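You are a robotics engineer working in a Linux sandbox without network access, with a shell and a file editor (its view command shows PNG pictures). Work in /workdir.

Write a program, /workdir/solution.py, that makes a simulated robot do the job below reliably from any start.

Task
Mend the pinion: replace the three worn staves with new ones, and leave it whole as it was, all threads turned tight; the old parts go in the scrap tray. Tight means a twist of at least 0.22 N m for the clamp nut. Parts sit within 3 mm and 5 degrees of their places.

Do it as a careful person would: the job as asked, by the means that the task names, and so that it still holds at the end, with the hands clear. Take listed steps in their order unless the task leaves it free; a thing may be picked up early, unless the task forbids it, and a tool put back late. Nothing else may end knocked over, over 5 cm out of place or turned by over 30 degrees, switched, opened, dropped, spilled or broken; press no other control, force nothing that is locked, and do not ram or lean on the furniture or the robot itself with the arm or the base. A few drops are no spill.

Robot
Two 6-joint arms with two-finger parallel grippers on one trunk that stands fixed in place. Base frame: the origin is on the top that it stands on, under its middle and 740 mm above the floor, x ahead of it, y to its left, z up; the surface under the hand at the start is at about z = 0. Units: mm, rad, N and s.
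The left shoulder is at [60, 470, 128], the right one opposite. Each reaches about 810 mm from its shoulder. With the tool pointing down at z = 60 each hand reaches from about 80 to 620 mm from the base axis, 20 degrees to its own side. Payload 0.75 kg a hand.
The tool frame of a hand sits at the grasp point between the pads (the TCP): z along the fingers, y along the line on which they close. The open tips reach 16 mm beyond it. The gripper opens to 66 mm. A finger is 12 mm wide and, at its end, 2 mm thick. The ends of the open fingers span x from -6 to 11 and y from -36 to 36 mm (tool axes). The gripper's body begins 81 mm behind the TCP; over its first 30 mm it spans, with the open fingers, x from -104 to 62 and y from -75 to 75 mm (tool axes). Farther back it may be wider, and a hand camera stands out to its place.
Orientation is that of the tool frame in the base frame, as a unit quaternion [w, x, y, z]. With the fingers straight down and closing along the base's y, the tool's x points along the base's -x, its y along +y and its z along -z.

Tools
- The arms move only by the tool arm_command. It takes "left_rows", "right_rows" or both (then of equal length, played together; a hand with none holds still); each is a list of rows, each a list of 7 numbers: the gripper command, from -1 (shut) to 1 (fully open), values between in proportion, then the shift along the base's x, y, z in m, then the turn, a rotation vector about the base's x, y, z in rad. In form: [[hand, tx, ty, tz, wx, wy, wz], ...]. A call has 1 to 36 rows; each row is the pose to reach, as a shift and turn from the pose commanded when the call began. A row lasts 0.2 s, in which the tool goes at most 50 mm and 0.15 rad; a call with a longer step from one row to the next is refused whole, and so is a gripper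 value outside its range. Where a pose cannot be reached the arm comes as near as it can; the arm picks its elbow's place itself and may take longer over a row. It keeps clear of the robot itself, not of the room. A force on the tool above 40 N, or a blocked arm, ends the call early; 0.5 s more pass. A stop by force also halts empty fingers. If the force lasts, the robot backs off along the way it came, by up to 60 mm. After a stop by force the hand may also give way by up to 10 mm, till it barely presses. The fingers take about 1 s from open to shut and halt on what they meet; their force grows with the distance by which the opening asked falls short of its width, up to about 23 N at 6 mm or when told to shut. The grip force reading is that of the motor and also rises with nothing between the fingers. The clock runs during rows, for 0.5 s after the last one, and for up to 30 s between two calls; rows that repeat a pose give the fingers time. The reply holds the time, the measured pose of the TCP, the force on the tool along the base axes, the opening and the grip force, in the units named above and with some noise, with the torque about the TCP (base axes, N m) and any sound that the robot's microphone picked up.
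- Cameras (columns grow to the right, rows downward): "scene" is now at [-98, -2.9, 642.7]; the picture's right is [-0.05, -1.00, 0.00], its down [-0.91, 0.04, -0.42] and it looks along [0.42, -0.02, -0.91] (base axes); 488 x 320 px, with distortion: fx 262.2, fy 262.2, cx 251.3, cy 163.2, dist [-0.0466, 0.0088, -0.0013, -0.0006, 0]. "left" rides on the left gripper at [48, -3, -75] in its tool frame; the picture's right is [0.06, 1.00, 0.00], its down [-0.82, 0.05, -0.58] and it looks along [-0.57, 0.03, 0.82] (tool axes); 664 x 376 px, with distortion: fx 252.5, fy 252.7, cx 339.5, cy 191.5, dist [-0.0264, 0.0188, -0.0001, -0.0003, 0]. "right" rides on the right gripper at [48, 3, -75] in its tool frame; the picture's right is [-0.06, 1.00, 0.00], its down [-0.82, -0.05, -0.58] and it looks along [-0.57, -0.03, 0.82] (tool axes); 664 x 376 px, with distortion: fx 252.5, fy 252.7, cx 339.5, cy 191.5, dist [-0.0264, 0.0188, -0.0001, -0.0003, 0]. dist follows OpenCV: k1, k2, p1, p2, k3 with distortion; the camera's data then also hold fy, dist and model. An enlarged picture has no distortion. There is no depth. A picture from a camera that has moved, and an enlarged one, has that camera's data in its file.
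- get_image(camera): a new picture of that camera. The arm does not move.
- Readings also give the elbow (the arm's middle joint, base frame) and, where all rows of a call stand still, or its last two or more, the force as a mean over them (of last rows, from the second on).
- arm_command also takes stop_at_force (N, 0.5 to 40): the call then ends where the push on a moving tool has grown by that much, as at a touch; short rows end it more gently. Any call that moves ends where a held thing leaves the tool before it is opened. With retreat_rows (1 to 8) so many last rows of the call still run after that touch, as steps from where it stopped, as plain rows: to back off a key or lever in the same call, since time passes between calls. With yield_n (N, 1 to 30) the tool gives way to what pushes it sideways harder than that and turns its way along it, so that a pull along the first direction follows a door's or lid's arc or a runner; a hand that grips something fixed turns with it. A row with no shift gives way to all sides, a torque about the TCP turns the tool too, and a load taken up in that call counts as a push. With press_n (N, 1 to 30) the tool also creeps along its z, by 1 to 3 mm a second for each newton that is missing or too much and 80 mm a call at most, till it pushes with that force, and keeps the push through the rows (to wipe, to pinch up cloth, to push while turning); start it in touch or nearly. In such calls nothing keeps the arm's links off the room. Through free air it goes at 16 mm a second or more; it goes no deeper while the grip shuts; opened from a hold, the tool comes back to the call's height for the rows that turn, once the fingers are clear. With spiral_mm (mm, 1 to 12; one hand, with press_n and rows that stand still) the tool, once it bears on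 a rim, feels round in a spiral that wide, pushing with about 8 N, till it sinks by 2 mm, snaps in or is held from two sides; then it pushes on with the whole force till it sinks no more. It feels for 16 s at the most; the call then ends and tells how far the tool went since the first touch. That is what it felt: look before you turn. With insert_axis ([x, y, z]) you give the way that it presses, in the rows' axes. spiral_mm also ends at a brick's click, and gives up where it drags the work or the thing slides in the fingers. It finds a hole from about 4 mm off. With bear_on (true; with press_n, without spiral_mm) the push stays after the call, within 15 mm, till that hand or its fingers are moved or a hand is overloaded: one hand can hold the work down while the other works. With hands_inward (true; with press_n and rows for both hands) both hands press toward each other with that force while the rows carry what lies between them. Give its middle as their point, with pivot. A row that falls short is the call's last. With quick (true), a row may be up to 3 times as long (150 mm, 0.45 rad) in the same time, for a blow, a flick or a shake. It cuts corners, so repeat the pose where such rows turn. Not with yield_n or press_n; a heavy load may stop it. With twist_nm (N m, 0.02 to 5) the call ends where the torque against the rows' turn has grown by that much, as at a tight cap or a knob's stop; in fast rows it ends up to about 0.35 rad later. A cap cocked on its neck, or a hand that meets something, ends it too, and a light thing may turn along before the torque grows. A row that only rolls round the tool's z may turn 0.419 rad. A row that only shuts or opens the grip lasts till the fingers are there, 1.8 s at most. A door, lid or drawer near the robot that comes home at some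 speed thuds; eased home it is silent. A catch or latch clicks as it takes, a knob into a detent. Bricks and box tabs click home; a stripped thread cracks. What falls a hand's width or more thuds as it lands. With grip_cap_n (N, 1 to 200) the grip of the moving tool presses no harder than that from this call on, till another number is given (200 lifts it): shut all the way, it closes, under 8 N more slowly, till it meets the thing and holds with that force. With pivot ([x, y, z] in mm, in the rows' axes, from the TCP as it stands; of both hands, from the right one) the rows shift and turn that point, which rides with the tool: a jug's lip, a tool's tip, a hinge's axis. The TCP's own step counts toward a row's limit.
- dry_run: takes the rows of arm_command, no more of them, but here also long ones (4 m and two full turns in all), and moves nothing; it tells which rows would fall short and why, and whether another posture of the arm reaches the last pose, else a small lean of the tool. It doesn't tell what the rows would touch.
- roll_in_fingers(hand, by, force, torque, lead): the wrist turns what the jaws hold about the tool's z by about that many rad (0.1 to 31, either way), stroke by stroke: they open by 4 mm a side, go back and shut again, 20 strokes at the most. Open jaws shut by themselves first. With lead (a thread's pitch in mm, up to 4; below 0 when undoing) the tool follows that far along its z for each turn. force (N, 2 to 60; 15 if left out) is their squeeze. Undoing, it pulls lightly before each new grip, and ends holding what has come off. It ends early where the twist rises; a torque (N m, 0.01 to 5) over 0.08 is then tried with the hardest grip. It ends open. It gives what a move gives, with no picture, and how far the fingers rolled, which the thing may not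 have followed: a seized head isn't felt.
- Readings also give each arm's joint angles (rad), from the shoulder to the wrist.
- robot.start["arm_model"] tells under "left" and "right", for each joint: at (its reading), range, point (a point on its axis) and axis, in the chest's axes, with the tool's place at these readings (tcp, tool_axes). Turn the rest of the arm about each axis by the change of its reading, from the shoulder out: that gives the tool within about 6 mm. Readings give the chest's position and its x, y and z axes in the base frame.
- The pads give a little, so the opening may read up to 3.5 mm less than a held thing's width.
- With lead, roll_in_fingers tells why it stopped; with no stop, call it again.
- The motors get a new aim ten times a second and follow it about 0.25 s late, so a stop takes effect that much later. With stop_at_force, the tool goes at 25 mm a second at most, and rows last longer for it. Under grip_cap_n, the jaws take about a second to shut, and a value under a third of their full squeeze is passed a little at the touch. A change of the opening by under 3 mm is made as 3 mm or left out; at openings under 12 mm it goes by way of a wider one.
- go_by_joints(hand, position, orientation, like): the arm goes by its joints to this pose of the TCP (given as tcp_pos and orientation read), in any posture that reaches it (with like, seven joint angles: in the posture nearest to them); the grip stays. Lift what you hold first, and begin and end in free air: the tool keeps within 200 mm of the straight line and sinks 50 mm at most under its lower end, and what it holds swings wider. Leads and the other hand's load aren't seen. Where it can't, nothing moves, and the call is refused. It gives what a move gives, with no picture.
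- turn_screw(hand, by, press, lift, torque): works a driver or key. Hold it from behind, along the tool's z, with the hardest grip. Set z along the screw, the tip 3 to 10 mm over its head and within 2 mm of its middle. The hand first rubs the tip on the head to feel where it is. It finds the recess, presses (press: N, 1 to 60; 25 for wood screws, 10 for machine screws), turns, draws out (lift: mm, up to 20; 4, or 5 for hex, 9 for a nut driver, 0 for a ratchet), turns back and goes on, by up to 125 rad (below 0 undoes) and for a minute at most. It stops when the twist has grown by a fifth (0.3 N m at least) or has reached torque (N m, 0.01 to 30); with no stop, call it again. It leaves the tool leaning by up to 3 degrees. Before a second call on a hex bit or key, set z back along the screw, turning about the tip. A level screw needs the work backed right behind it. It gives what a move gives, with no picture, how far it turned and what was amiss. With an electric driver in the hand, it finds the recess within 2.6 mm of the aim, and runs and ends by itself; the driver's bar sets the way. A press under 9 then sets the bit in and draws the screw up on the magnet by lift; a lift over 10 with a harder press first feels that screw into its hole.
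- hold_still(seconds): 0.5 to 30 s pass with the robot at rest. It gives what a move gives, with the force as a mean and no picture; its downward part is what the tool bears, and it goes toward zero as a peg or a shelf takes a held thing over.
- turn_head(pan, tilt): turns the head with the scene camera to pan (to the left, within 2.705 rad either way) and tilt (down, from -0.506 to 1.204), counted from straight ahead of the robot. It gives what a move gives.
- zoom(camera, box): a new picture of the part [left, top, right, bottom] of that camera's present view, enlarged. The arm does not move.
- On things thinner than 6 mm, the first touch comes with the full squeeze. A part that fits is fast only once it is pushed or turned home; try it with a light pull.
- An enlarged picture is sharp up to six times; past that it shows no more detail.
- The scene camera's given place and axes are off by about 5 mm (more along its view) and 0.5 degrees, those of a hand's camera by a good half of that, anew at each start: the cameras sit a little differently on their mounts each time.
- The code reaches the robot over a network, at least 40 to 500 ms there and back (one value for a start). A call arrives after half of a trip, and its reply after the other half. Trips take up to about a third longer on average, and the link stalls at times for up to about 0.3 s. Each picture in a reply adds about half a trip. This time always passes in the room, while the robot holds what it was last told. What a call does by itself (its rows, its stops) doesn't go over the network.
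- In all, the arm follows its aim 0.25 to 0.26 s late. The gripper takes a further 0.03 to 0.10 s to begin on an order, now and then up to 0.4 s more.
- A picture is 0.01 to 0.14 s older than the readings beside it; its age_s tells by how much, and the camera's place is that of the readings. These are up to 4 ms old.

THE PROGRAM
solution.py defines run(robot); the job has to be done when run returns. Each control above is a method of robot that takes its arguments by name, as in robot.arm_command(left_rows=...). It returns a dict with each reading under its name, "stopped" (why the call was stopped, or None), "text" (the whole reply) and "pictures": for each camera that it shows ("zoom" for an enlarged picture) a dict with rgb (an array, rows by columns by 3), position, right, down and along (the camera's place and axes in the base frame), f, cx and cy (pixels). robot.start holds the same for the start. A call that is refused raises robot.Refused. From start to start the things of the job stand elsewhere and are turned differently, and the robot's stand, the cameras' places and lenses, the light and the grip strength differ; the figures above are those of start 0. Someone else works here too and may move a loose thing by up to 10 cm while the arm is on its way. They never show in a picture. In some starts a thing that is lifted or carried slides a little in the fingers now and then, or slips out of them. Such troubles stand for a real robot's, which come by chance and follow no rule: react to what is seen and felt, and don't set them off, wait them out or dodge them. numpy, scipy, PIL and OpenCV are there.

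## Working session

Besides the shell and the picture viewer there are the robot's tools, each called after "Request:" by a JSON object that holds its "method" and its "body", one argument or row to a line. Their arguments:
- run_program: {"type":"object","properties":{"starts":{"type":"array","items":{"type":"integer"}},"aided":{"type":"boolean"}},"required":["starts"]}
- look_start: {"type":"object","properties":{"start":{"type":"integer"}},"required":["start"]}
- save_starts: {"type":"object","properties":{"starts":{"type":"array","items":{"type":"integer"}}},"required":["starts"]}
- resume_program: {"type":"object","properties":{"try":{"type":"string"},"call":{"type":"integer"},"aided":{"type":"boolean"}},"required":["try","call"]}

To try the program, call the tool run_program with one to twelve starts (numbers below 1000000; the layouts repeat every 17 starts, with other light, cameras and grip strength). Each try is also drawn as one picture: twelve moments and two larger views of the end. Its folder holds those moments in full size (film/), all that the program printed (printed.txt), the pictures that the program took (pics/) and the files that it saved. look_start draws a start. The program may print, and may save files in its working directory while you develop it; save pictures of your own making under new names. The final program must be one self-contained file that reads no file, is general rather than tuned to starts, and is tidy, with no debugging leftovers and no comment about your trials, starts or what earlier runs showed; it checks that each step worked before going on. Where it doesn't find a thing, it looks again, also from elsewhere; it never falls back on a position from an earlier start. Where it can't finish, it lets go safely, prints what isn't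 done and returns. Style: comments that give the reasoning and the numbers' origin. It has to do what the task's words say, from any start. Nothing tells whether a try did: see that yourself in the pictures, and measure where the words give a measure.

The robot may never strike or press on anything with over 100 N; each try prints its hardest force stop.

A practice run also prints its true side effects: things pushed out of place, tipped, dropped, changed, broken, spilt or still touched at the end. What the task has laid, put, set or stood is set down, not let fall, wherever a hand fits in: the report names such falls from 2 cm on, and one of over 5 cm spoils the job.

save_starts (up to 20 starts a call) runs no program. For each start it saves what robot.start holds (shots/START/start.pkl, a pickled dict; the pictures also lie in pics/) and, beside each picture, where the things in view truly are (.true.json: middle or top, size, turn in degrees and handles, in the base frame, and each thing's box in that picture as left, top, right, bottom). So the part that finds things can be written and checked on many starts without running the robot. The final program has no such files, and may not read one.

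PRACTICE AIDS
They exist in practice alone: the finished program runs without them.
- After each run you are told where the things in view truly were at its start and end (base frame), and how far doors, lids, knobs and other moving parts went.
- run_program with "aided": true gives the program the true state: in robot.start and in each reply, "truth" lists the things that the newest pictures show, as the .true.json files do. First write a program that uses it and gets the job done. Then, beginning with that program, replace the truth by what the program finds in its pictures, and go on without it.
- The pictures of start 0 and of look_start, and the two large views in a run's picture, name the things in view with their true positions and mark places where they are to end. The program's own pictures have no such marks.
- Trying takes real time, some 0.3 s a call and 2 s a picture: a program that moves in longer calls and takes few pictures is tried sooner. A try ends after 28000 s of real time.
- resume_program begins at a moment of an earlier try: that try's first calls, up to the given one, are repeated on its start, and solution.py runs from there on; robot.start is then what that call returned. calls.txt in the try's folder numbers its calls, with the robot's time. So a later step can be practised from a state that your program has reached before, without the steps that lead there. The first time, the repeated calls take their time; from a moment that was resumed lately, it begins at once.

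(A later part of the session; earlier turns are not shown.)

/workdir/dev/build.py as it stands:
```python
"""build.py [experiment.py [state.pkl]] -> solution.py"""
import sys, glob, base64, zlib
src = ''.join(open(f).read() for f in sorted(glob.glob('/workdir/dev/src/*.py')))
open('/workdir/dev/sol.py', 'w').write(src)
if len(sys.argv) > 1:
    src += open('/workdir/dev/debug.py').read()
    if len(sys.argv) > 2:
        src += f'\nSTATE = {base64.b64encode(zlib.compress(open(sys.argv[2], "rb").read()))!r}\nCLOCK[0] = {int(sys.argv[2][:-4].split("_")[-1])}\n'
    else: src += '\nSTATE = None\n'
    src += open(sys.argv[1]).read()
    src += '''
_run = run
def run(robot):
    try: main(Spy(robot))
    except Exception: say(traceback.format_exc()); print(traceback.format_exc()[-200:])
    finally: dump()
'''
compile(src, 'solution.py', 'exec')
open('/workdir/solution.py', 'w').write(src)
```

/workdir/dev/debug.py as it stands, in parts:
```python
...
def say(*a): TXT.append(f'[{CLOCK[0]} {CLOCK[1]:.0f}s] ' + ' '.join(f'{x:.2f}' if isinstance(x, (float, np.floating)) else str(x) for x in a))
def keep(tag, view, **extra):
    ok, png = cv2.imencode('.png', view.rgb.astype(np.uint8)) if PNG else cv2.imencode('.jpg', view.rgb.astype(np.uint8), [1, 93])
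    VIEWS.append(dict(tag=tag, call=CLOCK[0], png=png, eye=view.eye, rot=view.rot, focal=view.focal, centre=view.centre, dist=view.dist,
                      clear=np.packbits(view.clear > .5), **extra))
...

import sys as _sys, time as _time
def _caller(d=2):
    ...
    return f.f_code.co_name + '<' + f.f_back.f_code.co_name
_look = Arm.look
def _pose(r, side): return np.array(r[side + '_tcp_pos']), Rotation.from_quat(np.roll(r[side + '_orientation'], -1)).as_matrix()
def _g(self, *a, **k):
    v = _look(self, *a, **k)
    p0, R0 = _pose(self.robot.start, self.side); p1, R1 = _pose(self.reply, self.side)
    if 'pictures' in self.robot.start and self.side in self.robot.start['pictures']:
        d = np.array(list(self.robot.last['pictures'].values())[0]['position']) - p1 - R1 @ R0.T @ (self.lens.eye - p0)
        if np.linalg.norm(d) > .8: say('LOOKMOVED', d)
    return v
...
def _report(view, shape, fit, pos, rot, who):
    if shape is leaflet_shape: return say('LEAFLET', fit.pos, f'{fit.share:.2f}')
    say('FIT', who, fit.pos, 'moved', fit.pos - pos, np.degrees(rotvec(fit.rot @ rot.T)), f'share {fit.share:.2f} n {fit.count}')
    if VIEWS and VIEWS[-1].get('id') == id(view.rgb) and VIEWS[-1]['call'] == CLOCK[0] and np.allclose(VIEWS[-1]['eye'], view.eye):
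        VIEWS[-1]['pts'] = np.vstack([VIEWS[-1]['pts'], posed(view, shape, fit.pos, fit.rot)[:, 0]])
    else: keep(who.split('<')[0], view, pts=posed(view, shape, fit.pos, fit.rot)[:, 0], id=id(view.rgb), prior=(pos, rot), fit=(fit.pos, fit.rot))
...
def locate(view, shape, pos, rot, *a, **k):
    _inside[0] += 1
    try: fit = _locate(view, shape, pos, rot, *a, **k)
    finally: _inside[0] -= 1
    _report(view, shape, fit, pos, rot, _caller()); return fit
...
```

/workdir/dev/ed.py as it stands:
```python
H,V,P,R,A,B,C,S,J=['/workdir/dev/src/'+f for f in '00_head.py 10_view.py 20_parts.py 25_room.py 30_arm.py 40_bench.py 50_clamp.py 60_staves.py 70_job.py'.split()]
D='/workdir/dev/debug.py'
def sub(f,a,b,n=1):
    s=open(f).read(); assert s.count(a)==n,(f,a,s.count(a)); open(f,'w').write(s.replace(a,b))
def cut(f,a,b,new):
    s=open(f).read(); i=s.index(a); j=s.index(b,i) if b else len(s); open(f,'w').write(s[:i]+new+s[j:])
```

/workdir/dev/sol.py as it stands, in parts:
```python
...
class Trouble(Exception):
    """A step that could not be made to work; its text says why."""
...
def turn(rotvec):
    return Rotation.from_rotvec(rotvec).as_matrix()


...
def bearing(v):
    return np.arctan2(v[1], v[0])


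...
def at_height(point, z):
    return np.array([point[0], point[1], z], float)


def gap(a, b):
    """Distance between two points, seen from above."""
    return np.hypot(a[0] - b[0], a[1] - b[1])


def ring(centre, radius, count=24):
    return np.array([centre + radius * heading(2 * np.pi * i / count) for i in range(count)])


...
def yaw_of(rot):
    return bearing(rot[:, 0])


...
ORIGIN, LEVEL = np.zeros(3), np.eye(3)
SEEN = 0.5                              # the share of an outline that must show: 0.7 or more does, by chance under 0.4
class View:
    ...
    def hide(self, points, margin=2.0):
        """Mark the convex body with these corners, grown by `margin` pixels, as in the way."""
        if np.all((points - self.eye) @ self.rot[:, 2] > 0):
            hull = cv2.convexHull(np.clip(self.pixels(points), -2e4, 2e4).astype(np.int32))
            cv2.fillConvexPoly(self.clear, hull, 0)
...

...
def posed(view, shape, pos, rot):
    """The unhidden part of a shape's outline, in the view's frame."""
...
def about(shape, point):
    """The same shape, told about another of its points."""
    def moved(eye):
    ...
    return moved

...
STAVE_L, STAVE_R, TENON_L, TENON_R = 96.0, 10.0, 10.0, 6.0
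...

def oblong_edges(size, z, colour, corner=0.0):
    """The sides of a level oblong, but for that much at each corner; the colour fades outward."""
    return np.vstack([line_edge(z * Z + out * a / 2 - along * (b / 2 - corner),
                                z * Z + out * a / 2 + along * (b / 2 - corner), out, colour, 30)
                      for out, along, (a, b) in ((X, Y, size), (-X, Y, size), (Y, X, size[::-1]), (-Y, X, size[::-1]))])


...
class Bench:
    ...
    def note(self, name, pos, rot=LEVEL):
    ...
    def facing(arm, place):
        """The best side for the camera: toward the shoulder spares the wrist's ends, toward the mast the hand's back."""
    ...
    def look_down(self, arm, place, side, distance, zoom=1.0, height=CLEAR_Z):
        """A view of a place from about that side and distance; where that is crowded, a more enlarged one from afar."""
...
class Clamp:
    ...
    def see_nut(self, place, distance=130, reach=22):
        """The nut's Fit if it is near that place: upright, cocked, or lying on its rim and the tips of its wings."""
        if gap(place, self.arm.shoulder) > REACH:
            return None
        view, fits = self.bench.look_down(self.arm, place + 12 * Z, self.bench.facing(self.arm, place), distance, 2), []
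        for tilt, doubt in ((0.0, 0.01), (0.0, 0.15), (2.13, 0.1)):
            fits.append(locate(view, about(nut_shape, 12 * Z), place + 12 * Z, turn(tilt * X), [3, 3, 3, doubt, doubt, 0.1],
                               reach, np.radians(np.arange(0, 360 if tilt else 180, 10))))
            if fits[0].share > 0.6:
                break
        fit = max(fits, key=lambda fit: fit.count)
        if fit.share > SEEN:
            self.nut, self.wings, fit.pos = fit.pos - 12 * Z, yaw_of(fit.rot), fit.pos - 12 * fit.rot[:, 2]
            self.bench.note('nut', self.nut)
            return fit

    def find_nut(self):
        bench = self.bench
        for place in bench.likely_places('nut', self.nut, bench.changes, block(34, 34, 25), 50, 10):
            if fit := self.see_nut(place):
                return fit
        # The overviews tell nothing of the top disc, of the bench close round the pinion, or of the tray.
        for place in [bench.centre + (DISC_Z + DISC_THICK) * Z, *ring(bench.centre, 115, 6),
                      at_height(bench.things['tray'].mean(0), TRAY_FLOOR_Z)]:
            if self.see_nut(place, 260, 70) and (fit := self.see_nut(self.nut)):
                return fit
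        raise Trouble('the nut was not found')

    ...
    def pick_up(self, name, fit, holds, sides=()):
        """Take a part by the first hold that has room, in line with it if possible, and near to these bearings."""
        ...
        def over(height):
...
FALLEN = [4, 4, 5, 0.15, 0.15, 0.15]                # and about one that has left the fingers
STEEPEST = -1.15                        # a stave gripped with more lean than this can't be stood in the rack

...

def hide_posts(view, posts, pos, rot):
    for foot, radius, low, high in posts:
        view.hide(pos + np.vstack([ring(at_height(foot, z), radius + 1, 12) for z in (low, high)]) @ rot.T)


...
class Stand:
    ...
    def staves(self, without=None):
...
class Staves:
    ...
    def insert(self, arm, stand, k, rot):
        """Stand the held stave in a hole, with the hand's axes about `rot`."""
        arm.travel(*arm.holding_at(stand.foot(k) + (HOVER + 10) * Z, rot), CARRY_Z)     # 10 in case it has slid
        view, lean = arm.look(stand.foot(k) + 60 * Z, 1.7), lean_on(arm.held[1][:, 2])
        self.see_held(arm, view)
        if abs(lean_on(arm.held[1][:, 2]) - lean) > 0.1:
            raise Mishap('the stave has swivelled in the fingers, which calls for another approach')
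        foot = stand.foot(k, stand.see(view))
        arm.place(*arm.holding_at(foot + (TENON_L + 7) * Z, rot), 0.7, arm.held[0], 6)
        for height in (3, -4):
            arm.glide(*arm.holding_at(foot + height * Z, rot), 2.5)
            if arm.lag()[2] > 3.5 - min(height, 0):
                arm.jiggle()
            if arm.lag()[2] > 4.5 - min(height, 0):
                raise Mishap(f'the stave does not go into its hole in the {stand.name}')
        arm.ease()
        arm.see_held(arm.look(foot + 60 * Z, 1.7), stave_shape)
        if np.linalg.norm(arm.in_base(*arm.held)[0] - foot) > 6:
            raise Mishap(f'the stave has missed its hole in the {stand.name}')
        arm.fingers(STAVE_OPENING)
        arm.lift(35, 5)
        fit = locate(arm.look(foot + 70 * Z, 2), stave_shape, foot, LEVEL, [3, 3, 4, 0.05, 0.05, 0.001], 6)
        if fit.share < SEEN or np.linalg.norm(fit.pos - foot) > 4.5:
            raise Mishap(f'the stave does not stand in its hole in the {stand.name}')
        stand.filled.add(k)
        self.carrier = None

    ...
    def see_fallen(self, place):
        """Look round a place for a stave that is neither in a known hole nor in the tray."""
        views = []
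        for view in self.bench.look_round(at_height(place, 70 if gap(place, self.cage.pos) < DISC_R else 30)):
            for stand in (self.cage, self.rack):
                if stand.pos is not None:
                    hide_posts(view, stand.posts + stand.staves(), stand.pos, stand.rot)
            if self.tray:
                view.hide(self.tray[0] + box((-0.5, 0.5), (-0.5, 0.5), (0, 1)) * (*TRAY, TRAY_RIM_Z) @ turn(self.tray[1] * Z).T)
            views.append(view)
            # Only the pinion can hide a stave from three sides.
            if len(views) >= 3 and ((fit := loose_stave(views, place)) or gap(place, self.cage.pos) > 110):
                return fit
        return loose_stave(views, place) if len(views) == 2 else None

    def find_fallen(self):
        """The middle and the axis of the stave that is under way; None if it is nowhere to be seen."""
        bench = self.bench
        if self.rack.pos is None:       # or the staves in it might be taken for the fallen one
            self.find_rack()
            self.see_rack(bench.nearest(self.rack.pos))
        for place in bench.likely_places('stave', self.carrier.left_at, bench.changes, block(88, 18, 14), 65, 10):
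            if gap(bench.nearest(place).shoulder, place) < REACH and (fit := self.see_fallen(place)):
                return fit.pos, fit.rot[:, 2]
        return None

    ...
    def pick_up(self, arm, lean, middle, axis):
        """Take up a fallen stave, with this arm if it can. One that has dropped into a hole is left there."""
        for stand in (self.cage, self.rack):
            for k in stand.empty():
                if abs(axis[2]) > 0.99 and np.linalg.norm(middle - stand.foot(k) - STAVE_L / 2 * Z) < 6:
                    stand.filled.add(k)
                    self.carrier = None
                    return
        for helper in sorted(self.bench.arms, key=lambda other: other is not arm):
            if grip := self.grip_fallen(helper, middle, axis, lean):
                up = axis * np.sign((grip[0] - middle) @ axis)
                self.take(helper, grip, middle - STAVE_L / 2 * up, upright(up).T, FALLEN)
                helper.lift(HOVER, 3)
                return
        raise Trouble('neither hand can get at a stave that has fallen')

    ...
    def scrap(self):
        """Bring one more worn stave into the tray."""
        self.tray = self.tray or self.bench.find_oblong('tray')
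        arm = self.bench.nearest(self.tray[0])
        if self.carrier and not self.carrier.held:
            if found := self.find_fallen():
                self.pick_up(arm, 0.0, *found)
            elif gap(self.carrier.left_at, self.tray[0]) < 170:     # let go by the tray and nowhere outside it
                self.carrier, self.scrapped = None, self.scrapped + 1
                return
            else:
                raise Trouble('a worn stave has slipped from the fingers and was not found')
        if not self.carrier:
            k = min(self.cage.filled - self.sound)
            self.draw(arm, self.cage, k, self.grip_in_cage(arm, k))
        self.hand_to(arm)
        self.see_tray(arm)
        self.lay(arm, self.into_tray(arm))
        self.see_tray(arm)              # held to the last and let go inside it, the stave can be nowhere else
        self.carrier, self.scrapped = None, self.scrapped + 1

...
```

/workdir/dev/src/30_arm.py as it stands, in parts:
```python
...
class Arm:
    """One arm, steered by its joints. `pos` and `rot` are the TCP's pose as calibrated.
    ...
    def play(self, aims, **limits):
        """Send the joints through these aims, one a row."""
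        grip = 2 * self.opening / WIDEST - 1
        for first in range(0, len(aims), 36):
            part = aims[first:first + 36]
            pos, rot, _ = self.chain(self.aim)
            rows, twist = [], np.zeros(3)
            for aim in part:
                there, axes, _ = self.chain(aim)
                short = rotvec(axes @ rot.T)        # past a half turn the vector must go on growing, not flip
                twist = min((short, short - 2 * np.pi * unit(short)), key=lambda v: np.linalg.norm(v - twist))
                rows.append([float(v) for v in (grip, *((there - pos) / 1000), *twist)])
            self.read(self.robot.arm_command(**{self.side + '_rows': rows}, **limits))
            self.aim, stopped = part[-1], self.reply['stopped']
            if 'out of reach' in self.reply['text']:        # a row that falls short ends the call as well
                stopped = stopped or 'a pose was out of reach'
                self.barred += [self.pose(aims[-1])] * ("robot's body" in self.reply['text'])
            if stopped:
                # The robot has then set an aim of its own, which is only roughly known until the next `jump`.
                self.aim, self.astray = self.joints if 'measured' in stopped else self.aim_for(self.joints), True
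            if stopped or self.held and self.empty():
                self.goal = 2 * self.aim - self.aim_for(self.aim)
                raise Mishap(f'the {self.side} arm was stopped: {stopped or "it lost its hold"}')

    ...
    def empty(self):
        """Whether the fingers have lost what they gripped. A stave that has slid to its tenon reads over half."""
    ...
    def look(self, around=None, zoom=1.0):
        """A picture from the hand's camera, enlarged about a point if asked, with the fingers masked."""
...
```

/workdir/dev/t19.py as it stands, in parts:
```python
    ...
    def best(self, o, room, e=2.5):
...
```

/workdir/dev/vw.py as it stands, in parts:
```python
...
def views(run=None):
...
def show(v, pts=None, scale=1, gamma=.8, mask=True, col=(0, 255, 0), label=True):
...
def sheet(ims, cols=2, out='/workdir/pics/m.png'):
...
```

```bash
cd /workdir; python3 - <<'E'
import sys; sys.path.insert(0,'dev')
from ed import *
sub(P,'''def oblong_edges(size''','''def is_brass(view, pos, rot):
    """Whether a nut with this pose shows as brass, with 0.4 more green over blue than wood. The bare hub doesn't."""
    own, around = (np.log(colours[:, 1] / colours[:, 2])
                   for colours in (view.colours(pos + ring(5 * Z, 13) @ rot.T), view.soft[view.clear > 0.5]))
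    return len(own) > 0 and np.median(own) > np.median(around) + 0.2


def oblong_edges(size''')
cut(C,"        view, fits = self.bench.look_down(self.arm, place + 12 * Z","    def find_nut(self):",'''        view, best = self.bench.look_down(self.arm, place + 12 * Z, self.bench.facing(self.arm, place), distance, 2), None
        for tilt, doubt in ((0.0, 0.01), (0.0, 0.15), (2.13, 0.1)):
            fit = locate(view, about(nut_shape, 12 * Z), place + 12 * Z, turn(tilt * X), [3, 3, 3, doubt, doubt, 0.1],
                         reach, np.radians(np.arange(0, 360 if tilt else 180, 10)))
            middle, fit.pos = fit.pos, fit.pos - 12 * fit.rot[:, 2]
            if fit.share > SEEN and is_brass(view, fit.pos, fit.rot) and (not best or fit.count > best.count):
                best, self.nut, self.wings = fit, middle - 12 * Z, yaw_of(fit.rot)
                self.bench.note('nut', self.nut)
                if fit.share > 0.6 and doubt < 0.1:
                    break
        return best

''')
sub(S,'''def hide_posts(view, posts, pos, rot):
    for foot, radius, low, high in posts:
        view.hide(pos + np.vstack([ring(at_height(foot, z), radius + 1, 12) for z in (low, high)]) @ rot.T)
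''','''def hide_posts(view, posts, pos=ORIGIN, rot=LEVEL):
    for foot, radius, low, high in posts:
        view.hide(pos + np.vstack([ring(at_height(foot, z), radius + 1, 12) for z in (low, high)]) @ rot.T)


def stands_at(view, foot):
    """Whether a stave stands in the hole where its lower tip would be at `foot`."""
    fit = locate(view, stave_shape, foot, LEVEL, [3, 3, 4, 0.05, 0.05, 0.001], 6)
    return fit.share > SEEN and np.linalg.norm(fit.pos - foot) < 4.5
''')
sub(S,'''        fit = locate(arm.look(foot + 70 * Z, 2), stave_shape, foot, LEVEL, [3, 3, 4, 0.05, 0.05, 0.001], 6)
        if fit.share < SEEN or np.linalg.norm(fit.pos - foot) > 4.5:
''','''        if not stands_at(arm.look(foot + 70 * Z, 2), foot):
''')
sub(S,'''            for stand in (self.cage, self.rack):
                if stand.pos is not None:
                    hide_posts(view, stand.posts + stand.staves(), stand.pos, stand.rot)
            if self.tray:''','''            for stand in (self.cage, self.rack):
                hide_posts(view, stand.posts + stand.staves(), stand.pos, stand.rot)
            hide_posts(view, MAST)
            if self.tray:''')
sub(S,'''    def find_fallen(self):
        """The middle and the axis of the stave that is under way; None if it is nowhere to be seen."""
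        bench = self.bench
''','''    def fell_into_hole(self):
        """Whether the stave has dropped into the hole that it was over. If so, it is no longer under way."""
        arm = self.carrier
        for stand, k in [(stand, k) for stand in (self.cage, self.rack) for k in stand.empty()]:
            if gap(foot := stand.foot(k), arm.left_at) < 15:
                side = bearing(foot - stand.pos) if stand is self.cage else self.bench.facing(arm, foot)
                if stands_at(self.bench.look_down(arm, foot + 70 * Z, side, 150, 2), foot):
                    stand.filled.add(k)
                    self.carrier = None
        return not self.carrier

    def find_fallen(self):
        """The middle and the axis of the stave that is under way; None if it is nowhere to be seen."""
        bench = self.bench
''')
sub(S,'''        """Take up a fallen stave, with this arm if it can. One that has dropped into a hole is left there."""
        for stand in (self.cage, self.rack):
            for k in stand.empty():
                if abs(axis[2]) > 0.99 and np.linalg.norm(middle - stand.foot(k) - STAVE_L / 2 * Z) < 6:
                    stand.filled.add(k)
                    self.carrier = None
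                    return
''','''        """Take up a fallen stave, with this arm if it can."""
''')
sub(S,'''        if self.carrier and not self.carrier.held:
            if found := self.find_fallen():''','''        if self.carrier and not self.carrier.held and not self.fell_into_hole():
            if found := self.find_fallen():''')
sub(S,'''        if self.carrier and not self.carrier.held:
            if not (found := self.find_fallen()):
                raise Trouble('a new stave has slipped from the fingers and was not found')
            self.pick_up(arm, lean, *found)
            if len(self.cage.filled) == count:
                return
''','''        if self.carrier and not self.carrier.held and not self.fell_into_hole():
            if not (found := self.find_fallen()):
                raise Trouble('a new stave has slipped from the fingers and was not found')
            self.pick_up(arm, lean, *found)
        if len(self.cage.filled) == count:
            return
''')
sub(S,'''STEEPEST = -1.15 ''','''MAST = [(ORIGIN, 50, 0, 70)] + [(ORIGIN, 26, z, z + 50) for z in range(70, 400, 50)]   # it is as grey as a worn stave
STEEPEST = -1.15 ''')
sub(D,"if np.linalg.norm(d) > .8: say('LOOKMOVED', d)","LOOKS.setdefault(self.side, []).append(R1.T @ d); d = R1.T @ d - np.median(LOOKS[self.side], 0)\n        if np.linalg.norm(d) > .9: say('LOOKMOVED', d, 'usual', np.median(LOOKS[self.side], 0))")
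sub(D,"_look = Arm.look\n","_look = Arm.look; LOOKS = {}\n")
sub(D,"    if shape is leaflet_shape: return","    if who.startswith('loose_stave') and (fit.share < .45 or LAST.get('f') is fit): return\n    LAST['f'] = fit\n    if shape is leaflet_shape: return")
sub(D,"import sys as _sys","LAST = {}\nimport sys as _sys")
open(D,'a').write('''
_loose = loose_stave
def loose_stave(views, place):
    fit = _loose(views, place)
    for v in views: keep('fallen', v, place=place, **({'pts': posed(v, middle_shape, fit.pos, fit.rot)[:, 0]} if fit else {}))
    say('LOOSE', place, len(views), *([fit.pos, fit.rot[:, 2], fit.share] if fit else ['none'])); return fit
''')
sub(D,"    if VIEWS and VIEWS[-1].get('id')","    if who.startswith('loose_stave'): return\n    if VIEWS and VIEWS[-1].get('id')")
E
python3 dev/build.py dev/y10.py; python3 - <<'E'
import sys; sys.path.insert(0,'/workdir/dev')
from vw import *
V=views('/workdir/runs/036_start0')
S=[v for v in V if v.tag=='loose_stave' and v.d['call']==239][:4]
for v in S: hide_posts(v,MAST)
sheet([show(v,None,.8) for v in S],2)
E
```

```text
(no output)
```

View /workdir/pics/m.png

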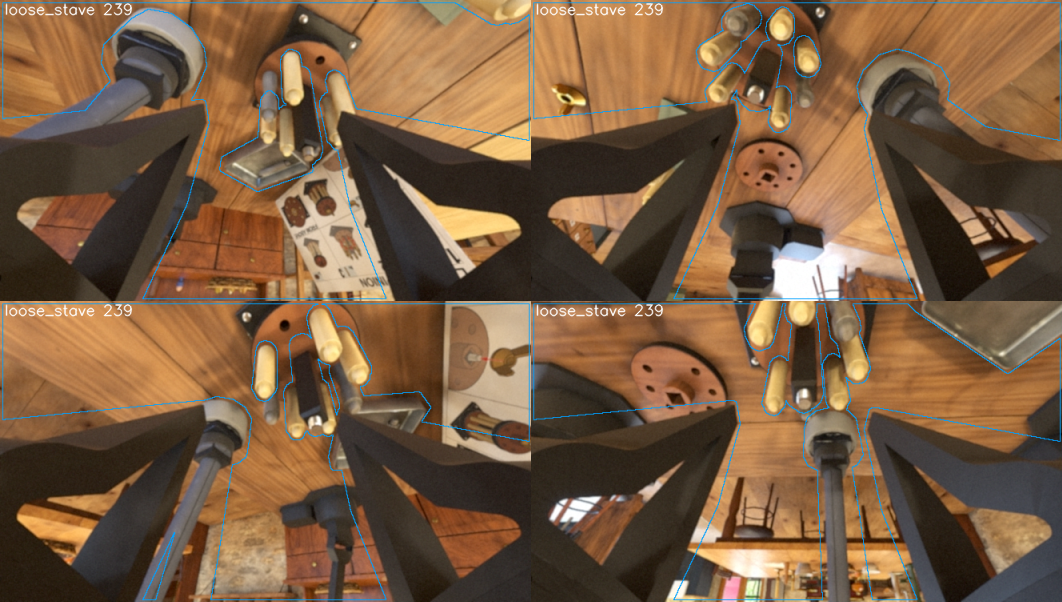

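```bash
cd /workdir; sed -i 's/MAST = \[(ORIGIN, 50, 0, 70)\]/MAST = [(ORIGIN, 55, 0, 70)]/' dev/src/60_staves.py; python3 dev/build.py dev/y10.py; cat > dev/tr.sh <<'E'
#!/bin/bash
# tr.sh run-number : troubles per start
for d in /workdir/runs/$1_*; do echo "--- $(basename $d)"; grep '!!\|== \|LOOSE\|STOPPED\|Error\|LOOKM' $d/say.txt | sed 's/ real [0-9]*//; s/ [a-z_]*<[a-z_]*$//' | grep -v 'it lost its hold' | awk '/== /{s=s" "$4;next}{if(s)print " =="s; s=""; print substr($0,1,150)}END{print " =="s}'; done
E
chmod +x dev/tr.sh
```

```text
(no output)
```

Request:
{"method": "run_program", "body": {
  "starts": [0,1,2,4,8,9,10,12,14,16,27,33]
}}

```text
start 0: the program ran to its end; ended at 1302 s after 588 calls; force stops 0; side effects: none; picture: runs/037_start0/film.png
truly, at the start (base frame, mm): pale stave middle [298.0, 333.0, 54.0], turned -94.0 degrees; pale stave middle [230.0, 75.0, 76.0], turned -90.0 degrees; pale stave middle [294.0, 273.0, 54.0], turned -94.0 degrees; pale stave middle [160.0, 75.0, 76.0], turned -90.0 degrees; pale stave middle [290.0, 213.0, 54.0], turned -94.0 degrees; pale stave middle [160.0, 5.0, 76.0], turned -90.0 degrees; top disc middle [195.0, 40.0, 133.0], turned -90.0 degrees; clamp nut middle [195.0, 40.0, 165.0], turned -90.0 degrees; worn stave middle [145.0, 40.0, 76.0], turned -90.0 degrees; scrap top [234.0, -188.0, 4.0], turned -118.0 degrees; stave rack middle [294.0, 273.0, 8.0], turned -94.0 degrees; lantern leaflet middle [459.0, -210.0, 133.0], turned -90.0 degrees; scrap tray middle [234.0, -188.0, 18.0], turned -118.0 degrees
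truly, at the end (base frame, mm): pale stave middle [195.0, -10.0, 76.0], turned -90.0 degrees; pale stave middle [194.0, 90.0, 76.0], turned 166.0 degrees; pale stave middle [245.0, 40.0, 76.0], turned -90.0 degrees; pale stave middle [230.0, 75.0, 76.0], turned -90.0 degrees; pale stave middle [144.0, 40.0, 76.0], turned -162.0 degrees; pale stave middle [160.0, 75.0, 76.0], turned -90.0 degrees; pale stave middle [230.0, 4.0, 76.0], turned 52.0 degrees; pale stave middle [160.0, 5.0, 76.0], turned -90.0 degrees; top disc middle [195.0, 40.0, 133.0], turned -89.0 degrees; clamp nut middle [195.0, 40.0, 165.0], turned -10.0 degrees; worn stave middle [236.0, -192.0, 14.0], turned 152.0 degrees; worn stave middle [262.0, -205.0, 14.0], turned 152.0 degrees; worn stave middle [206.0, -180.0, 14.0], turned -28.0 degrees; scrap top [235.0, -187.0, 4.0], turned -118.0 degrees; stave rack middle [293.0, 273.0, 8.0], turned -94.0 degrees; lantern leaflet middle [459.0, -210.0, 133.0], turned -90.0 degrees
The pinion is mended.

start 1: the program ran to its end; ended at 1460 s after 672 calls; force stops 0; side effects: none; picture: runs/037_start1/film.png
truly, at the start (base frame, mm): pale stave middle [245.0, -60.0, 76.0], turned -90.0 degrees; pale stave middle [402.0, 280.0, 54.0], turned -108.0 degrees; pale stave middle [280.0, 25.0, 76.0], turned -90.0 degrees; pale stave middle [384.0, 223.0, 54.0], turned -108.0 degrees; pale stave middle [210.0, 25.0, 76.0], turned -90.0 degrees; pale stave middle [365.0, 166.0, 54.0], turned -108.0 degrees; pale stave middle [210.0, -45.0, 76.0], turned -90.0 degrees; top disc middle [245.0, -10.0, 133.0], turned -90.0 degrees; clamp nut middle [245.0, -10.0, 165.0], turned -90.0 degrees; worn stave middle [280.0,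 -45.0, 76.0], turned -90.0 degrees; worn stave middle [245.0, 40.0, 76.0], turned -90.0 degrees; worn stave middle [195.0, -10.0, 76.0], turned -90.0 degrees; scrap top [218.0, -265.0, 4.0], turned -106.0 degrees; scrap tray middle [218.0, -265.0, 18.0], turned -106.0 degrees; stave rack middle [384.0, 223.0, 8.0], turned -108.0 degrees; lantern leaflet middle [510.0, -273.0, 133.0], turned -101.0 degrees
truly, at the end (base frame, mm): pale stave middle [245.0, -60.0, 76.0], turned -90.0 degrees; pale stave middle [280.0, -45.0, 76.0], turned 75.0 degrees; pale stave middle [295.0, -10.0, 76.0], turned -90.0 degrees; pale stave middle [280.0, 25.0, 76.0], turned -90.0 degrees; pale stave middle [195.0, -10.0, 76.0], turned -105.0 degrees; pale stave middle [210.0, 25.0, 76.0], turned -90.0 degrees; pale stave middle [245.0, 40.0, 76.0], turned 171.0 degrees; pale stave middle [210.0, -45.0, 76.0], turned -90.0 degrees; top disc middle [245.0, -10.0, 133.0], turned -90.0 degrees; clamp nut middle [245.0, -10.0, 165.0], turned -124.0 degrees; worn stave middle [219.0, -260.0, 14.0], turned 74.0 degrees; worn stave middle [208.0, -307.0, 14.0], turned 74.0 degrees; worn stave middle [235.0, -217.0, 14.0], turned 73.0 degrees; scrap top [218.0, -265.0, 4.0], turned -105.0 degrees; lantern leaflet middle [510.0, -273.0, 133.0], turned -101.0 degrees; scrap tray middle [218.0, -265.0, 18.0], turned -105.0 degrees
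The pinion is mended.

start 2: the program ran to its end; ended at 1471 s after 623 calls; force stops 0; side effects: none; picture: runs/037_start2/film.png
truly, at the start (base frame, mm): pale stave middle [121.0, 337.0, 54.0], turned -83.0 degrees; pale stave middle [128.0, 277.0, 54.0], turned -83.0 degrees; pale stave middle [110.0, 75.0, 76.0], turned -90.0 degrees; pale stave middle [135.0, 217.0, 54.0], turned -83.0 degrees; pale stave middle [110.0, 5.0, 76.0], turned -90.0 degrees; top disc middle [145.0, 40.0, 133.0], turned -90.0 degrees; clamp nut middle [145.0, 40.0, 165.0], turned -90.0 degrees; worn stave middle [95.0, 40.0, 76.0], turned -90.0 degrees; scrap top [152.0, -180.0, 4.0], turned -126.0 degrees; stave rack middle [128.0, 277.0, 8.0], turned -83.0 degrees; lantern leaflet middle [401.0, -137.0, 133.0], turned -96.0 degrees
truly, at the end (base frame, mm): pale stave middle [145.0, -10.0, 76.0], turned -90.0 degrees; pale stave middle [145.0, 90.0, 76.0], turned -75.0 degrees; pale stave middle [195.0, 40.0, 76.0], turned -90.0 degrees; pale stave middle [180.0, 75.0, 76.0], turned -90.0 degrees; pale stave middle [95.0, 40.0, 76.0], turned -31.0 degrees; pale stave middle [110.0, 75.0, 76.0], turned -90.0 degrees; pale stave middle [180.0, 4.0, 76.0], turned 87.0 degrees; pale stave middle [110.0, 5.0, 76.0], turned -90.0 degrees; top disc middle [145.0, 40.0, 133.0], turned -90.0 degrees; clamp nut middle [145.0, 40.0, 165.0], turned -15.0 degrees; worn stave middle [152.0, -177.0, 14.0], turned 144.0 degrees; worn stave middle [176.0, -196.0, 14.0], turned 143.0 degrees; worn stave middle [125.0, -159.0, 14.0], turned -36.0 degrees; scrap top [154.0, -177.0, 4.0], turned -126.0 degrees; lantern leaflet middle [401.0, -137.0, 133.0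], turned -96.0 degrees; stave rack middle [128.0, 280.0, 8.0], turned -83.0 degrees
The pinion is mended.

start 4: the program ran to its end; ended at 974 s after 382 calls; force stops 0; side effects: none; picture: runs/037_start4/film.png
truly, at the start (base frame, mm): pale stave middle [245.0, -10.0, 76.0], turned -90.0 degrees; pale stave middle [375.0, 271.0, 54.0], turned -59.0 degrees; pale stave middle [280.0, 75.0, 76.0], turned -90.0 degrees; pale stave middle [407.0, 220.0, 54.0], turned -59.0 degrees; pale stave middle [210.0, 75.0, 76.0], turned -90.0 degrees; pale stave middle [438.0, 168.0, 54.0], turned -59.0 degrees; pale stave middle [210.0, 5.0, 76.0], turned -90.0 degrees; top disc middle [245.0, 40.0, 133.0], turned -90.0 degrees; clamp nut middle [245.0, 40.0, 165.0], turned -90.0 degrees; worn stave middle [280.0, 5.0, 76.0], turned -90.0 degrees; worn stave middle [245.0, 90.0, 76.0], turned -90.0 degrees; worn stave middle [195.0, 40.0, 76.0], turned -90.0 degrees; scrap top [289.0, -172.0, 4.0], turned -59.0 degrees; scrap tray middle [289.0, -172.0, 18.0], turned -59.0 degrees; stave rack middle [407.0, 220.0, 8.0], turned -59.0 degrees; lantern leaflet middle [536.0, -228.0, 133.0], turned -100.0 degrees
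truly, at the end (base frame, mm): pale stave middle [245.0, -10.0, 76.0], turned -90.0 degrees; pale stave middle [287.0, 217.0, 10.0], turned 167.0 degrees; pale stave middle [295.0, 40.0, 76.0], turned -90.0 degrees; pale stave middle [280.0, 75.0, 76.0], turned -90.0 degrees; pale stave middle [406.0, 220.0, 54.0], turned -58.0 degrees; pale stave middle [210.0, 75.0, 76.0], turned -90.0 degrees; pale stave middle [438.0, 169.0, 54.0], turned -58.0 degrees; pale stave middle [210.0, 5.0, 76.0], turned -90.0 degrees; top disc middle [117.0, 221.0, 19.0], turned -98.0 degrees; clamp nut middle [261.0, 342.0, 13.0], turned -84.0 degrees; worn stave middle [279.0, -176.0, 14.0], turned 35.0 degrees; worn stave middle [317.0, -159.0, 14.0], turned 58.0 degrees; worn stave middle [251.0, -112.0, 14.0], turned 122.0 degrees; scrap top [289.0, -172.0, 4.0], turned -59.0 degrees; lantern leaflet middle [536.0, -228.0, 133.0], turned -100.0 degrees; scrap tray middle [289.0, -172.0, 18.0], turned -59.0 degrees
Not finished: the new staves are not all in, nor what comes after it (a new stave has slipped from the fingers and was not found).

start 8: the program ran to its end; ended at 1511 s after 620 calls; force stops 0; side effects: none; picture: runs/037_start8/film.png
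truly, at the start (base frame, mm): pale stave middle [133.0, 230.0, 54.0], turned -89.0 degrees; pale stave middle [280.0, 75.0, 76.0], turned -90.0 degrees; pale stave middle [134.0, 170.0, 54.0], turned -89.0 degrees; pale stave middle [210.0, 75.0, 76.0], turned -90.0 degrees; pale stave middle [135.0, 110.0, 54.0], turned -89.0 degrees; pale stave middle [210.0, 5.0, 76.0], turned -90.0 degrees; top disc middle [245.0, 40.0, 133.0], turned -90.0 degrees; clamp nut middle [245.0, 40.0, 165.0], turned -90.0 degrees; worn stave middle [280.0, 5.0, 76.0], turned -90.0 degrees; worn stave middle [245.0, 90.0, 76.0], turned -90.0 degrees; worn stave middle [195.0, 40.0, 76.0], turned -90.0 degrees; scrap top [221.0, -259.0, 4.0], turned -113.0 degrees; stave rack middle [134.0, 170.0, 8.0], turned -89.0 degrees; scrap tray middle [221.0, -259.0, 18.0], turned -113.0 degrees
truly, at the end (base frame, mm): pale stave middle [245.0, -10.0, 76.0], turned -90.0 degrees; pale stave middle [245.0, 90.0, 76.0], turned -138.0 degrees; pale stave middle [295.0, 40.0, 76.0], turned -90.0 degrees; pale stave middle [280.0, 75.0, 76.0], turned -90.0 degrees; pale stave middle [195.0, 40.0, 76.0], turned -50.0 degrees; pale stave middle [210.0, 75.0, 76.0], turned -90.0 degrees; pale stave middle [280.0, 4.0, 76.0], turned 86.0 degrees; pale stave middle [210.0, 5.0, 76.0], turned -90.0 degrees; top disc middle [245.0, 40.0, 133.0], turned -90.0 degrees; clamp nut middle [245.0, 40.0, 165.0], turned -6.0 degrees; worn stave middle [222.0, -260.0, 14.0], turned 157.0 degrees; worn stave middle [269.0, -273.0, 14.0], turned -20.0 degrees; worn stave middle [195.0, -241.0, 14.0], turned -23.0 degrees; scrap top [222.0, -256.0, 4.0], turned -113.0 degrees; scrap tray middle [222.0,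 -256.0, 18.0], turned -113.0 degrees; lantern leaflet middle [533.0, -158.0, 133.0], turned -80.0 degrees
The pinion is mended.

start 9: the program ran to its end; ended at 1499 s after 599 calls; force stops 0; side effects: none; picture: runs/037_start9/film.png
truly, at the start (base frame, mm): pale stave middle [295.0, -60.0, 76.0], turned -90.0 degrees; pale stave middle [228.0, 289.0, 54.0], turned -114.0 degrees; pale stave middle [330.0, 25.0, 76.0], turned -90.0 degrees; pale stave middle [204.0, 234.0, 54.0], turned -114.0 degrees; pale stave middle [260.0, 25.0, 76.0], turned -90.0 degrees; pale stave middle [179.0, 179.0, 54.0], turned -114.0 degrees; pale stave middle [260.0, -45.0, 76.0], turned -90.0 degrees; top disc middle [295.0, -10.0, 133.0], turned -90.0 degrees; clamp nut middle [295.0, -10.0, 165.0], turned -90.0 degrees; worn stave middle [330.0, -45.0, 76.0], turned -90.0 degrees; worn stave middle [295.0, 40.0, 76.0], turned -90.0 degrees; worn stave middle [245.0, -10.0, 76.0], turned -90.0 degrees; scrap top [257.0, -291.0, 4.0], turned -88.0 degrees; stave rack middle [204.0, 234.0, 8.0], turned -114.0 degrees; scrap tray middle [257.0, -291.0, 18.0], turned -88.0 degrees; lantern leaflet middle [582.0, -183.0, 133.0], turned -88.0 degrees
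truly, at the end (base frame, mm): pale stave middle [295.0, -60.0, 76.0], turned -90.0 degrees; pale stave middle [330.0, -45.0, 76.0], turned 69.0 degrees; pale stave middle [345.0, -10.0, 76.0], turned -90.0 degrees; pale stave middle [330.0, 25.0, 76.0], turned -90.0 degrees; pale stave middle [245.0, -10.0, 76.0], turned -97.0 degrees; pale stave middle [260.0, 25.0, 76.0], turned -90.0 degrees; pale stave middle [295.0, 40.0, 76.0], turned -176.0 degrees; pale stave middle [260.0, -45.0, 76.0], turned -90.0 degrees; top disc middle [295.0, -10.0, 133.0], turned -90.0 degrees; clamp nut middle [370.0, -404.0, 9.0], turned -108.0 degrees; worn stave middle [257.0, -286.0, 14.0], turned 93.0 degrees; worn stave middle [256.0, -332.0, 14.0], turned 92.0 degrees; worn stave middle [255.0, -240.0, 14.0], turned -87.0 degrees; scrap top [259.0, -290.0, 4.0], turned -87.0 degrees; scrap tray middle [259.0, -290.0, 18.0], turned -87.0 degrees; stave rack middle [204.0, 234.0, 8.0], turned -113.0 degrees
Not finished: the nut is not back on, nor what comes after it (the nut was not found).

start 10: the program ran to its end; ended at 1091 s after 399 calls; force stops 0; side effects: none; picture: runs/037_start10/film.png
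truly, at the start (base frame, mm): pale stave middle [291.0, 316.0, 54.0], turned -103.0 degrees; pale stave middle [230.0, 75.0, 76.0], turned -90.0 degrees; pale stave middle [277.0, 257.0, 54.0], turned -103.0 degrees; pale stave middle [160.0, 75.0, 76.0], turned -90.0 degrees; pale stave middle [264.0, 199.0, 54.0], turned -103.0 degrees; pale stave middle [160.0, 5.0, 76.0], turned -90.0 degrees; top disc middle [195.0, 40.0, 133.0], turned -90.0 degrees; clamp nut middle [195.0, 40.0, 165.0], turned -90.0 degrees; worn stave middle [145.0, 40.0, 76.0], turned -90.0 degrees; scrap top [197.0, -220.0, 4.0], turned -103.0 degrees; stave rack middle [277.0, 257.0, 8.0], turned -103.0 degrees; lantern leaflet middle [501.0, -204.0, 133.0], turned -92.0 degrees; scrap tray middle [197.0, -220.0, 18.0], turned -103.0 degrees
truly, at the end (base frame, mm): pale stave middle [195.0, -10.0, 76.0], turned -90.0 degrees; pale stave middle [388.0, 28.0, 10.0], turned 16.0 degrees; pale stave middle [245.0, 40.0, 76.0], turned -90.0 degrees; pale stave middle [230.0, 75.0, 76.0], turned -90.0 degrees; pale stave middle [145.0, 40.0, 76.0], turned -100.0 degrees; pale stave middle [160.0, 75.0, 76.0], turned -90.0 degrees; pale stave middle [195.0, 90.0, 76.0], turned -179.0 degrees; pale stave middle [160.0, 5.0, 76.0], turned -90.0 degrees; top disc middle [78.0, 232.0, 19.0], turned -106.0 degrees; clamp nut middle [475.0, 148.0, 13.0], turned -102.0 degrees; worn stave middle [192.0, -216.0, 14.0], turned 77.0 degrees; worn stave middle [191.0, -260.0, 14.0], turned -103.0 degrees; worn stave middle [201.0, -170.0, 14.0], turned -102.0 degrees; scrap top [197.0, -220.0, 4.0], turned -103.0 degrees; stave rack middle [277.0, 258.0, 8.0], turned -103.0 degrees; lantern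 leaflet middle [501.0, -204.0, 133.0], turned -92.0 degrees
Not finished: the new staves are not all in, nor what comes after it (a new stave has slipped from the fingers and was not found).

start 12: the program ran to its end; ended at 522 s after 200 calls; force stops 0; side effects: none; picture: runs/037_start12/film.png
truly, at the start (base frame, mm): pale stave middle [295.0, -10.0, 76.0], turned -90.0 degrees; pale stave middle [224.0, 347.0, 54.0], turned -81.0 degrees; pale stave middle [330.0, 75.0, 76.0], turned -90.0 degrees; pale stave middle [233.0, 288.0, 54.0], turned -81.0 degrees; pale stave middle [260.0, 75.0, 76.0], turned -90.0 degrees; pale stave middle [242.0, 229.0, 54.0], turned -81.0 degrees; pale stave middle [260.0, 5.0, 76.0], turned -90.0 degrees; top disc middle [295.0, 40.0, 133.0], turned -90.0 degrees; clamp nut middle [295.0, 40.0, 165.0], turned -90.0 degrees; worn stave middle [330.0, 5.0, 76.0], turned -90.0 degrees; worn stave middle [295.0, 90.0, 76.0], turned -90.0 degrees; worn stave middle [245.0, 40.0, 76.0], turned -90.0 degrees; scrap top [275.0, -242.0, 4.0], turned -61.0 degrees; stave rack middle [233.0, 288.0, 8.0], turned -81.0 degrees; scrap tray middle [275.0, -242.0, 18.0], turned -61.0 degrees; lantern leaflet middle [551.0, -229.0, 133.0], turned -90.0 degrees
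truly, at the end (base frame, mm): pale stave middle [295.0, -10.0, 76.0], turned -90.0 degrees; pale stave middle [224.0, 347.0, 54.0], turned -81.0 degrees; pale stave middle [345.0, 40.0, 76.0], turned -90.0 degrees; pale stave middle [330.0, 75.0, 76.0], turned -90.0 degrees; pale stave middle [233.0, 288.0, 54.0], turned -81.0 degrees; pale stave middle [260.0, 75.0, 76.0], turned -90.0 degrees; pale stave middle [242.0, 229.0, 54.0], turned -81.0 degrees; pale stave middle [260.0, 5.0, 76.0], turned -90.0 degrees; top disc middle [295.0, 40.0, 133.0], turned -90.0 degrees; clamp nut middle [242.0, 112.0, 13.0], turned 91.0 degrees; worn stave middle [330.0, 5.0, 76.0], turned -90.0 degrees; worn stave middle [295.0, 90.0, 76.0], turned -90.0 degrees; worn stave middle [245.0, 40.0, 76.0], turned -90.0 degrees; scrap top [275.0, -242.0, 4.0], turned -61.0 degrees; stave rack middle [233.0, 288.0, 8.0], turned -81.0 degrees; scrap tray middle [275.0, -242.0, 18.0], turned -61.0 degrees
Not finished: the nut is not off, nor what comes after it (the nut was not found).

start 14: the program ran to its end; ended at 1316 s after 514 calls; force stops 0; side effects: none; picture: runs/037_start14/film.png
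truly, at the start (base frame, mm): pale stave middle [295.0, -10.0, 76.0], turned -90.0 degrees; pale stave middle [217.0, 276.0, 54.0], turned -98.0 degrees; pale stave middle [330.0, 75.0, 76.0], turned -90.0 degrees; pale stave middle [209.0, 216.0, 54.0], turned -98.0 degrees; pale stave middle [260.0, 75.0, 76.0], turned -90.0 degrees; pale stave middle [200.0, 157.0, 54.0], turned -98.0 degrees; pale stave middle [260.0, 5.0, 76.0], turned -90.0 degrees; top disc middle [295.0, 40.0, 133.0], turned -90.0 degrees; clamp nut middle [295.0, 40.0, 165.0], turned -90.0 degrees; worn stave middle [295.0, 90.0, 76.0], turned -90.0 degrees; worn stave middle [245.0, 40.0, 76.0], turned -90.0 degrees; scrap top [266.0, -213.0, 4.0], turned -80.0 degrees; stave rack middle [209.0, 216.0, 8.0], turned -98.0 degrees; scrap tray middle [266.0, -213.0, 18.0], turned -80.0 degrees
truly, at the end (base frame, mm): pale stave middle [295.0, -10.0, 76.0], turned -90.0 degrees; pale stave middle [330.0, 4.0, 76.0], turned 45.0 degrees; pale stave middle [345.0, 40.0, 76.0], turned -90.0 degrees; pale stave middle [330.0, 75.0, 76.0], turned -90.0 degrees; pale stave middle [245.0, 40.0, 76.0], turned -79.0 degrees; pale stave middle [260.0, 75.0, 76.0], turned -90.0 degrees; pale stave middle [296.0, 90.0, 76.0], turned -164.0 degrees; pale stave middle [260.0, 5.0, 76.0], turned -90.0 degrees; top disc middle [295.0, 40.0, 133.0], turned -90.0 degrees; clamp nut middle [295.0, 40.0, 165.0], turned -2.0 degrees; worn stave middle [264.0, -211.0, 14.0], turned 100.0 degrees; worn stave middle [272.0, -252.0, 14.0], turned -80.0 degrees; worn stave middle [255.0, -166.0, 14.0], turned -81.0 degrees; scrap top [267.0, -212.0, 4.0], turned -80.0 degrees; scrap tray middle [267.0, -212.0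, 18.0], turned -80.0 degrees; stave rack middle [208.0, 216.0, 8.0], turned -98.0 degrees
The pinion is mended.

start 16: the program ran to its end; ended at 1543 s after 687 calls; force stops 0; side effects: none; picture: runs/037_start16/film.png
truly, at the start (base frame, mm): pale stave middle [295.0, -110.0, 76.0], turned -90.0 degrees; pale stave middle [181.0, 290.0, 54.0], turned -80.0 degrees; pale stave middle [330.0, -25.0, 76.0], turned -90.0 degrees; pale stave middle [191.0, 230.0, 54.0], turned -80.0 degrees; pale stave middle [260.0, -25.0, 76.0], turned -90.0 degrees; pale stave middle [202.0, 171.0, 54.0], turned -80.0 degrees; pale stave middle [260.0, -95.0, 76.0], turned -90.0 degrees; top disc middle [295.0, -60.0, 133.0], turned -90.0 degrees; clamp nut middle [295.0, -60.0, 165.0], turned -90.0 degrees; worn stave middle [330.0, -95.0, 76.0], turned -90.0 degrees; worn stave middle [295.0, -10.0, 76.0], turned -90.0 degrees; worn stave middle [245.0, -60.0, 76.0], turned -90.0 degrees; scrap top [227.0, -260.0, 4.0], turned -126.0 degrees; scrap tray middle [227.0, -260.0, 18.0], turned -126.0 degrees; lantern leaflet middle [545.0, -263.0, 133.0], turned -86.0 degrees; stave rack middle [191.0, 230.0, 8.0], turned -80.0 degrees
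truly, at the end (base frame, mm): pale stave middle [295.0, -110.0, 76.0], turned -90.0 degrees; pale stave middle [295.0, -10.0, 76.0], turned -158.0 degrees; pale stave middle [345.0, -60.0, 76.0], turned -90.0 degrees; pale stave middle [330.0, -25.0, 76.0], turned -90.0 degrees; pale stave middle [244.0, -59.0, 76.0], turned -75.0 degrees; pale stave middle [260.0, -25.0, 76.0], turned -90.0 degrees; pale stave middle [331.0, -96.0, 76.0], turned -68.0 degrees; pale stave middle [260.0, -95.0, 76.0], turned -90.0 degrees; top disc middle [295.0, -60.0, 133.0], turned -90.0 degrees; clamp nut middle [295.0, -60.0, 165.0], turned 47.0 degrees; worn stave middle [227.0, -258.0, 14.0], turned 144.0 degrees; worn stave middle [250.0, -275.0, 14.0], turned -37.0 degrees; worn stave middle [203.0, -236.0, 14.0], turned -37.0 degrees; scrap top [229.0, -255.0, 4.0], turned -127.0 degrees; scrap tray middle [229.0, -255.0, 18.0], turned -127.0 degrees; lantern leaflet middle [545.0, -263.0, 133.0], turned -86.0 degrees
The pinion is mended.

start 27: the program ran to its end; ended at 1254 s after 552 calls; force stops 0; side effects: none; picture: runs/037_start27/film.png
truly, at the start (base frame, mm): pale stave middle [291.0, 316.0, 54.0], turned -103.0 degrees; pale stave middle [230.0, 75.0, 76.0], turned -90.0 degrees; pale stave middle [277.0, 257.0, 54.0], turned -103.0 degrees; pale stave middle [160.0, 75.0, 76.0], turned -90.0 degrees; pale stave middle [264.0, 199.0, 54.0], turned -103.0 degrees; pale stave middle [160.0, 5.0, 76.0], turned -90.0 degrees; top disc middle [195.0, 40.0, 133.0], turned -90.0 degrees; clamp nut middle [195.0, 40.0, 165.0], turned -90.0 degrees; worn stave middle [230.0, 5.0, 76.0], turned -90.0 degrees; worn stave middle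 [145.0, 40.0, 76.0], turned -90.0 degrees; scrap top [197.0, -220.0, 4.0], turned -103.0 degrees; stave rack middle [277.0, 257.0, 8.0], turned -103.0 degrees; lantern leaflet middle [501.0, -204.0, 133.0], turned -92.0 degrees; scrap tray middle [197.0, -220.0, 18.0], turned -103.0 degrees
truly, at the end (base frame, mm): pale stave middle [195.0, -10.0, 76.0], turned -90.0 degrees; pale stave middle [230.0, 4.0, 76.0], turned 28.0 degrees; pale stave middle [245.0, 40.0, 76.0], turned -90.0 degrees; pale stave middle [230.0, 75.0, 76.0], turned -90.0 degrees; pale stave middle [145.0, 40.0, 76.0], turned -101.0 degrees; pale stave middle [160.0, 75.0, 76.0], turned -90.0 degrees; pale stave middle [195.0, 90.0, 76.0], turned 178.0 degrees; pale stave middle [160.0, 5.0, 76.0], turned -90.0 degrees; top disc middle [195.0, 40.0, 133.0], turned -90.0 degrees; clamp nut middle [195.0, 40.0, 165.0], turned -9.0 degrees; worn stave middle [199.0, -219.0, 14.0], turned 77.0 degrees; worn stave middle [188.0, -257.0, 14.0], turned -103.0 degrees; worn stave middle [207.0, -172.0, 14.0], turned -103.0 degrees; scrap top [197.0, -220.0, 4.0], turned -103.0 degrees; stave rack middle [277.0, 258.0, 8.0], turned -103.0 degrees; scrap tray middle [197.0, -220.0, 18.0], turned -103.0 degrees
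The pinion is mended.

start 33: the program ran to its end; ended at 958 s after 357 calls; force stops 0; side effects: none; picture: runs/037_start33/film.png
truly, at the start (base frame, mm): pale stave middle [295.0, -110.0, 76.0], turned -90.0 degrees; pale stave middle [181.0, 290.0, 54.0], turned -80.0 degrees; pale stave middle [330.0, -25.0, 76.0], turned -90.0 degrees; pale stave middle [191.0, 230.0, 54.0], turned -80.0 degrees; pale stave middle [260.0, -25.0, 76.0], turned -90.0 degrees; pale stave middle [202.0, 171.0, 54.0], turned -80.0 degrees; pale stave middle [260.0, -95.0, 76.0], turned -90.0 degrees; top disc middle [295.0, -60.0, 133.0], turned -90.0 degrees; clamp nut middle [295.0, -60.0, 165.0], turned -90.0 degrees; worn stave middle [330.0, -95.0, 76.0], turned -90.0 degrees; worn stave middle [295.0, -10.0, 76.0], turned -90.0 degrees; worn stave middle [245.0, -60.0, 76.0], turned -90.0 degrees; scrap top [227.0, -260.0, 4.0], turned -126.0 degrees; scrap tray middle [227.0, -260.0, 18.0], turned -126.0 degrees; stave rack middle [191.0, 230.0, 8.0], turned -80.0 degrees; lantern leaflet middle [545.0, -263.0, 133.0], turned -86.0 degrees
truly, at the end (base frame, mm): pale stave middle [295.0, -110.0, 76.0], turned -90.0 degrees; pale stave middle [345.0, -60.0, 76.0], turned -90.0 degrees; pale stave middle [330.0, -25.0, 76.0], turned -90.0 degrees; pale stave middle [245.0, -60.0, 76.0], turned -77.0 degrees; pale stave middle [260.0, -25.0, 76.0], turned -90.0 degrees; pale stave middle [330.0, -96.0, 76.0], turned 83.0 degrees; pale stave middle [260.0, -95.0, 76.0], turned -90.0 degrees; top disc middle [295.0, -60.0, 133.0], turned -90.0 degrees; clamp nut middle [409.0, -338.0, 13.0], turned -101.0 degrees; worn stave middle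 [226.0, -256.0, 14.0], turned 144.0 degrees; worn stave middle [252.0, -274.0, 14.0], turned 144.0 degrees; worn stave middle [201.0, -238.0, 14.0], turned -36.0 degrees; scrap top [228.0, -257.0, 4.0], turned -126.0 degrees; scrap tray middle [228.0, -257.0, 18.0], turned -126.0 degrees; stave rack middle [191.0, 231.0, 8.0], turned -80.0 degrees; lantern leaflet middle [545.0, -263.0, 133.0], turned -86.0 degrees
Not finished: the nut is not back on, nor what comes after it (the nut was not found).
```

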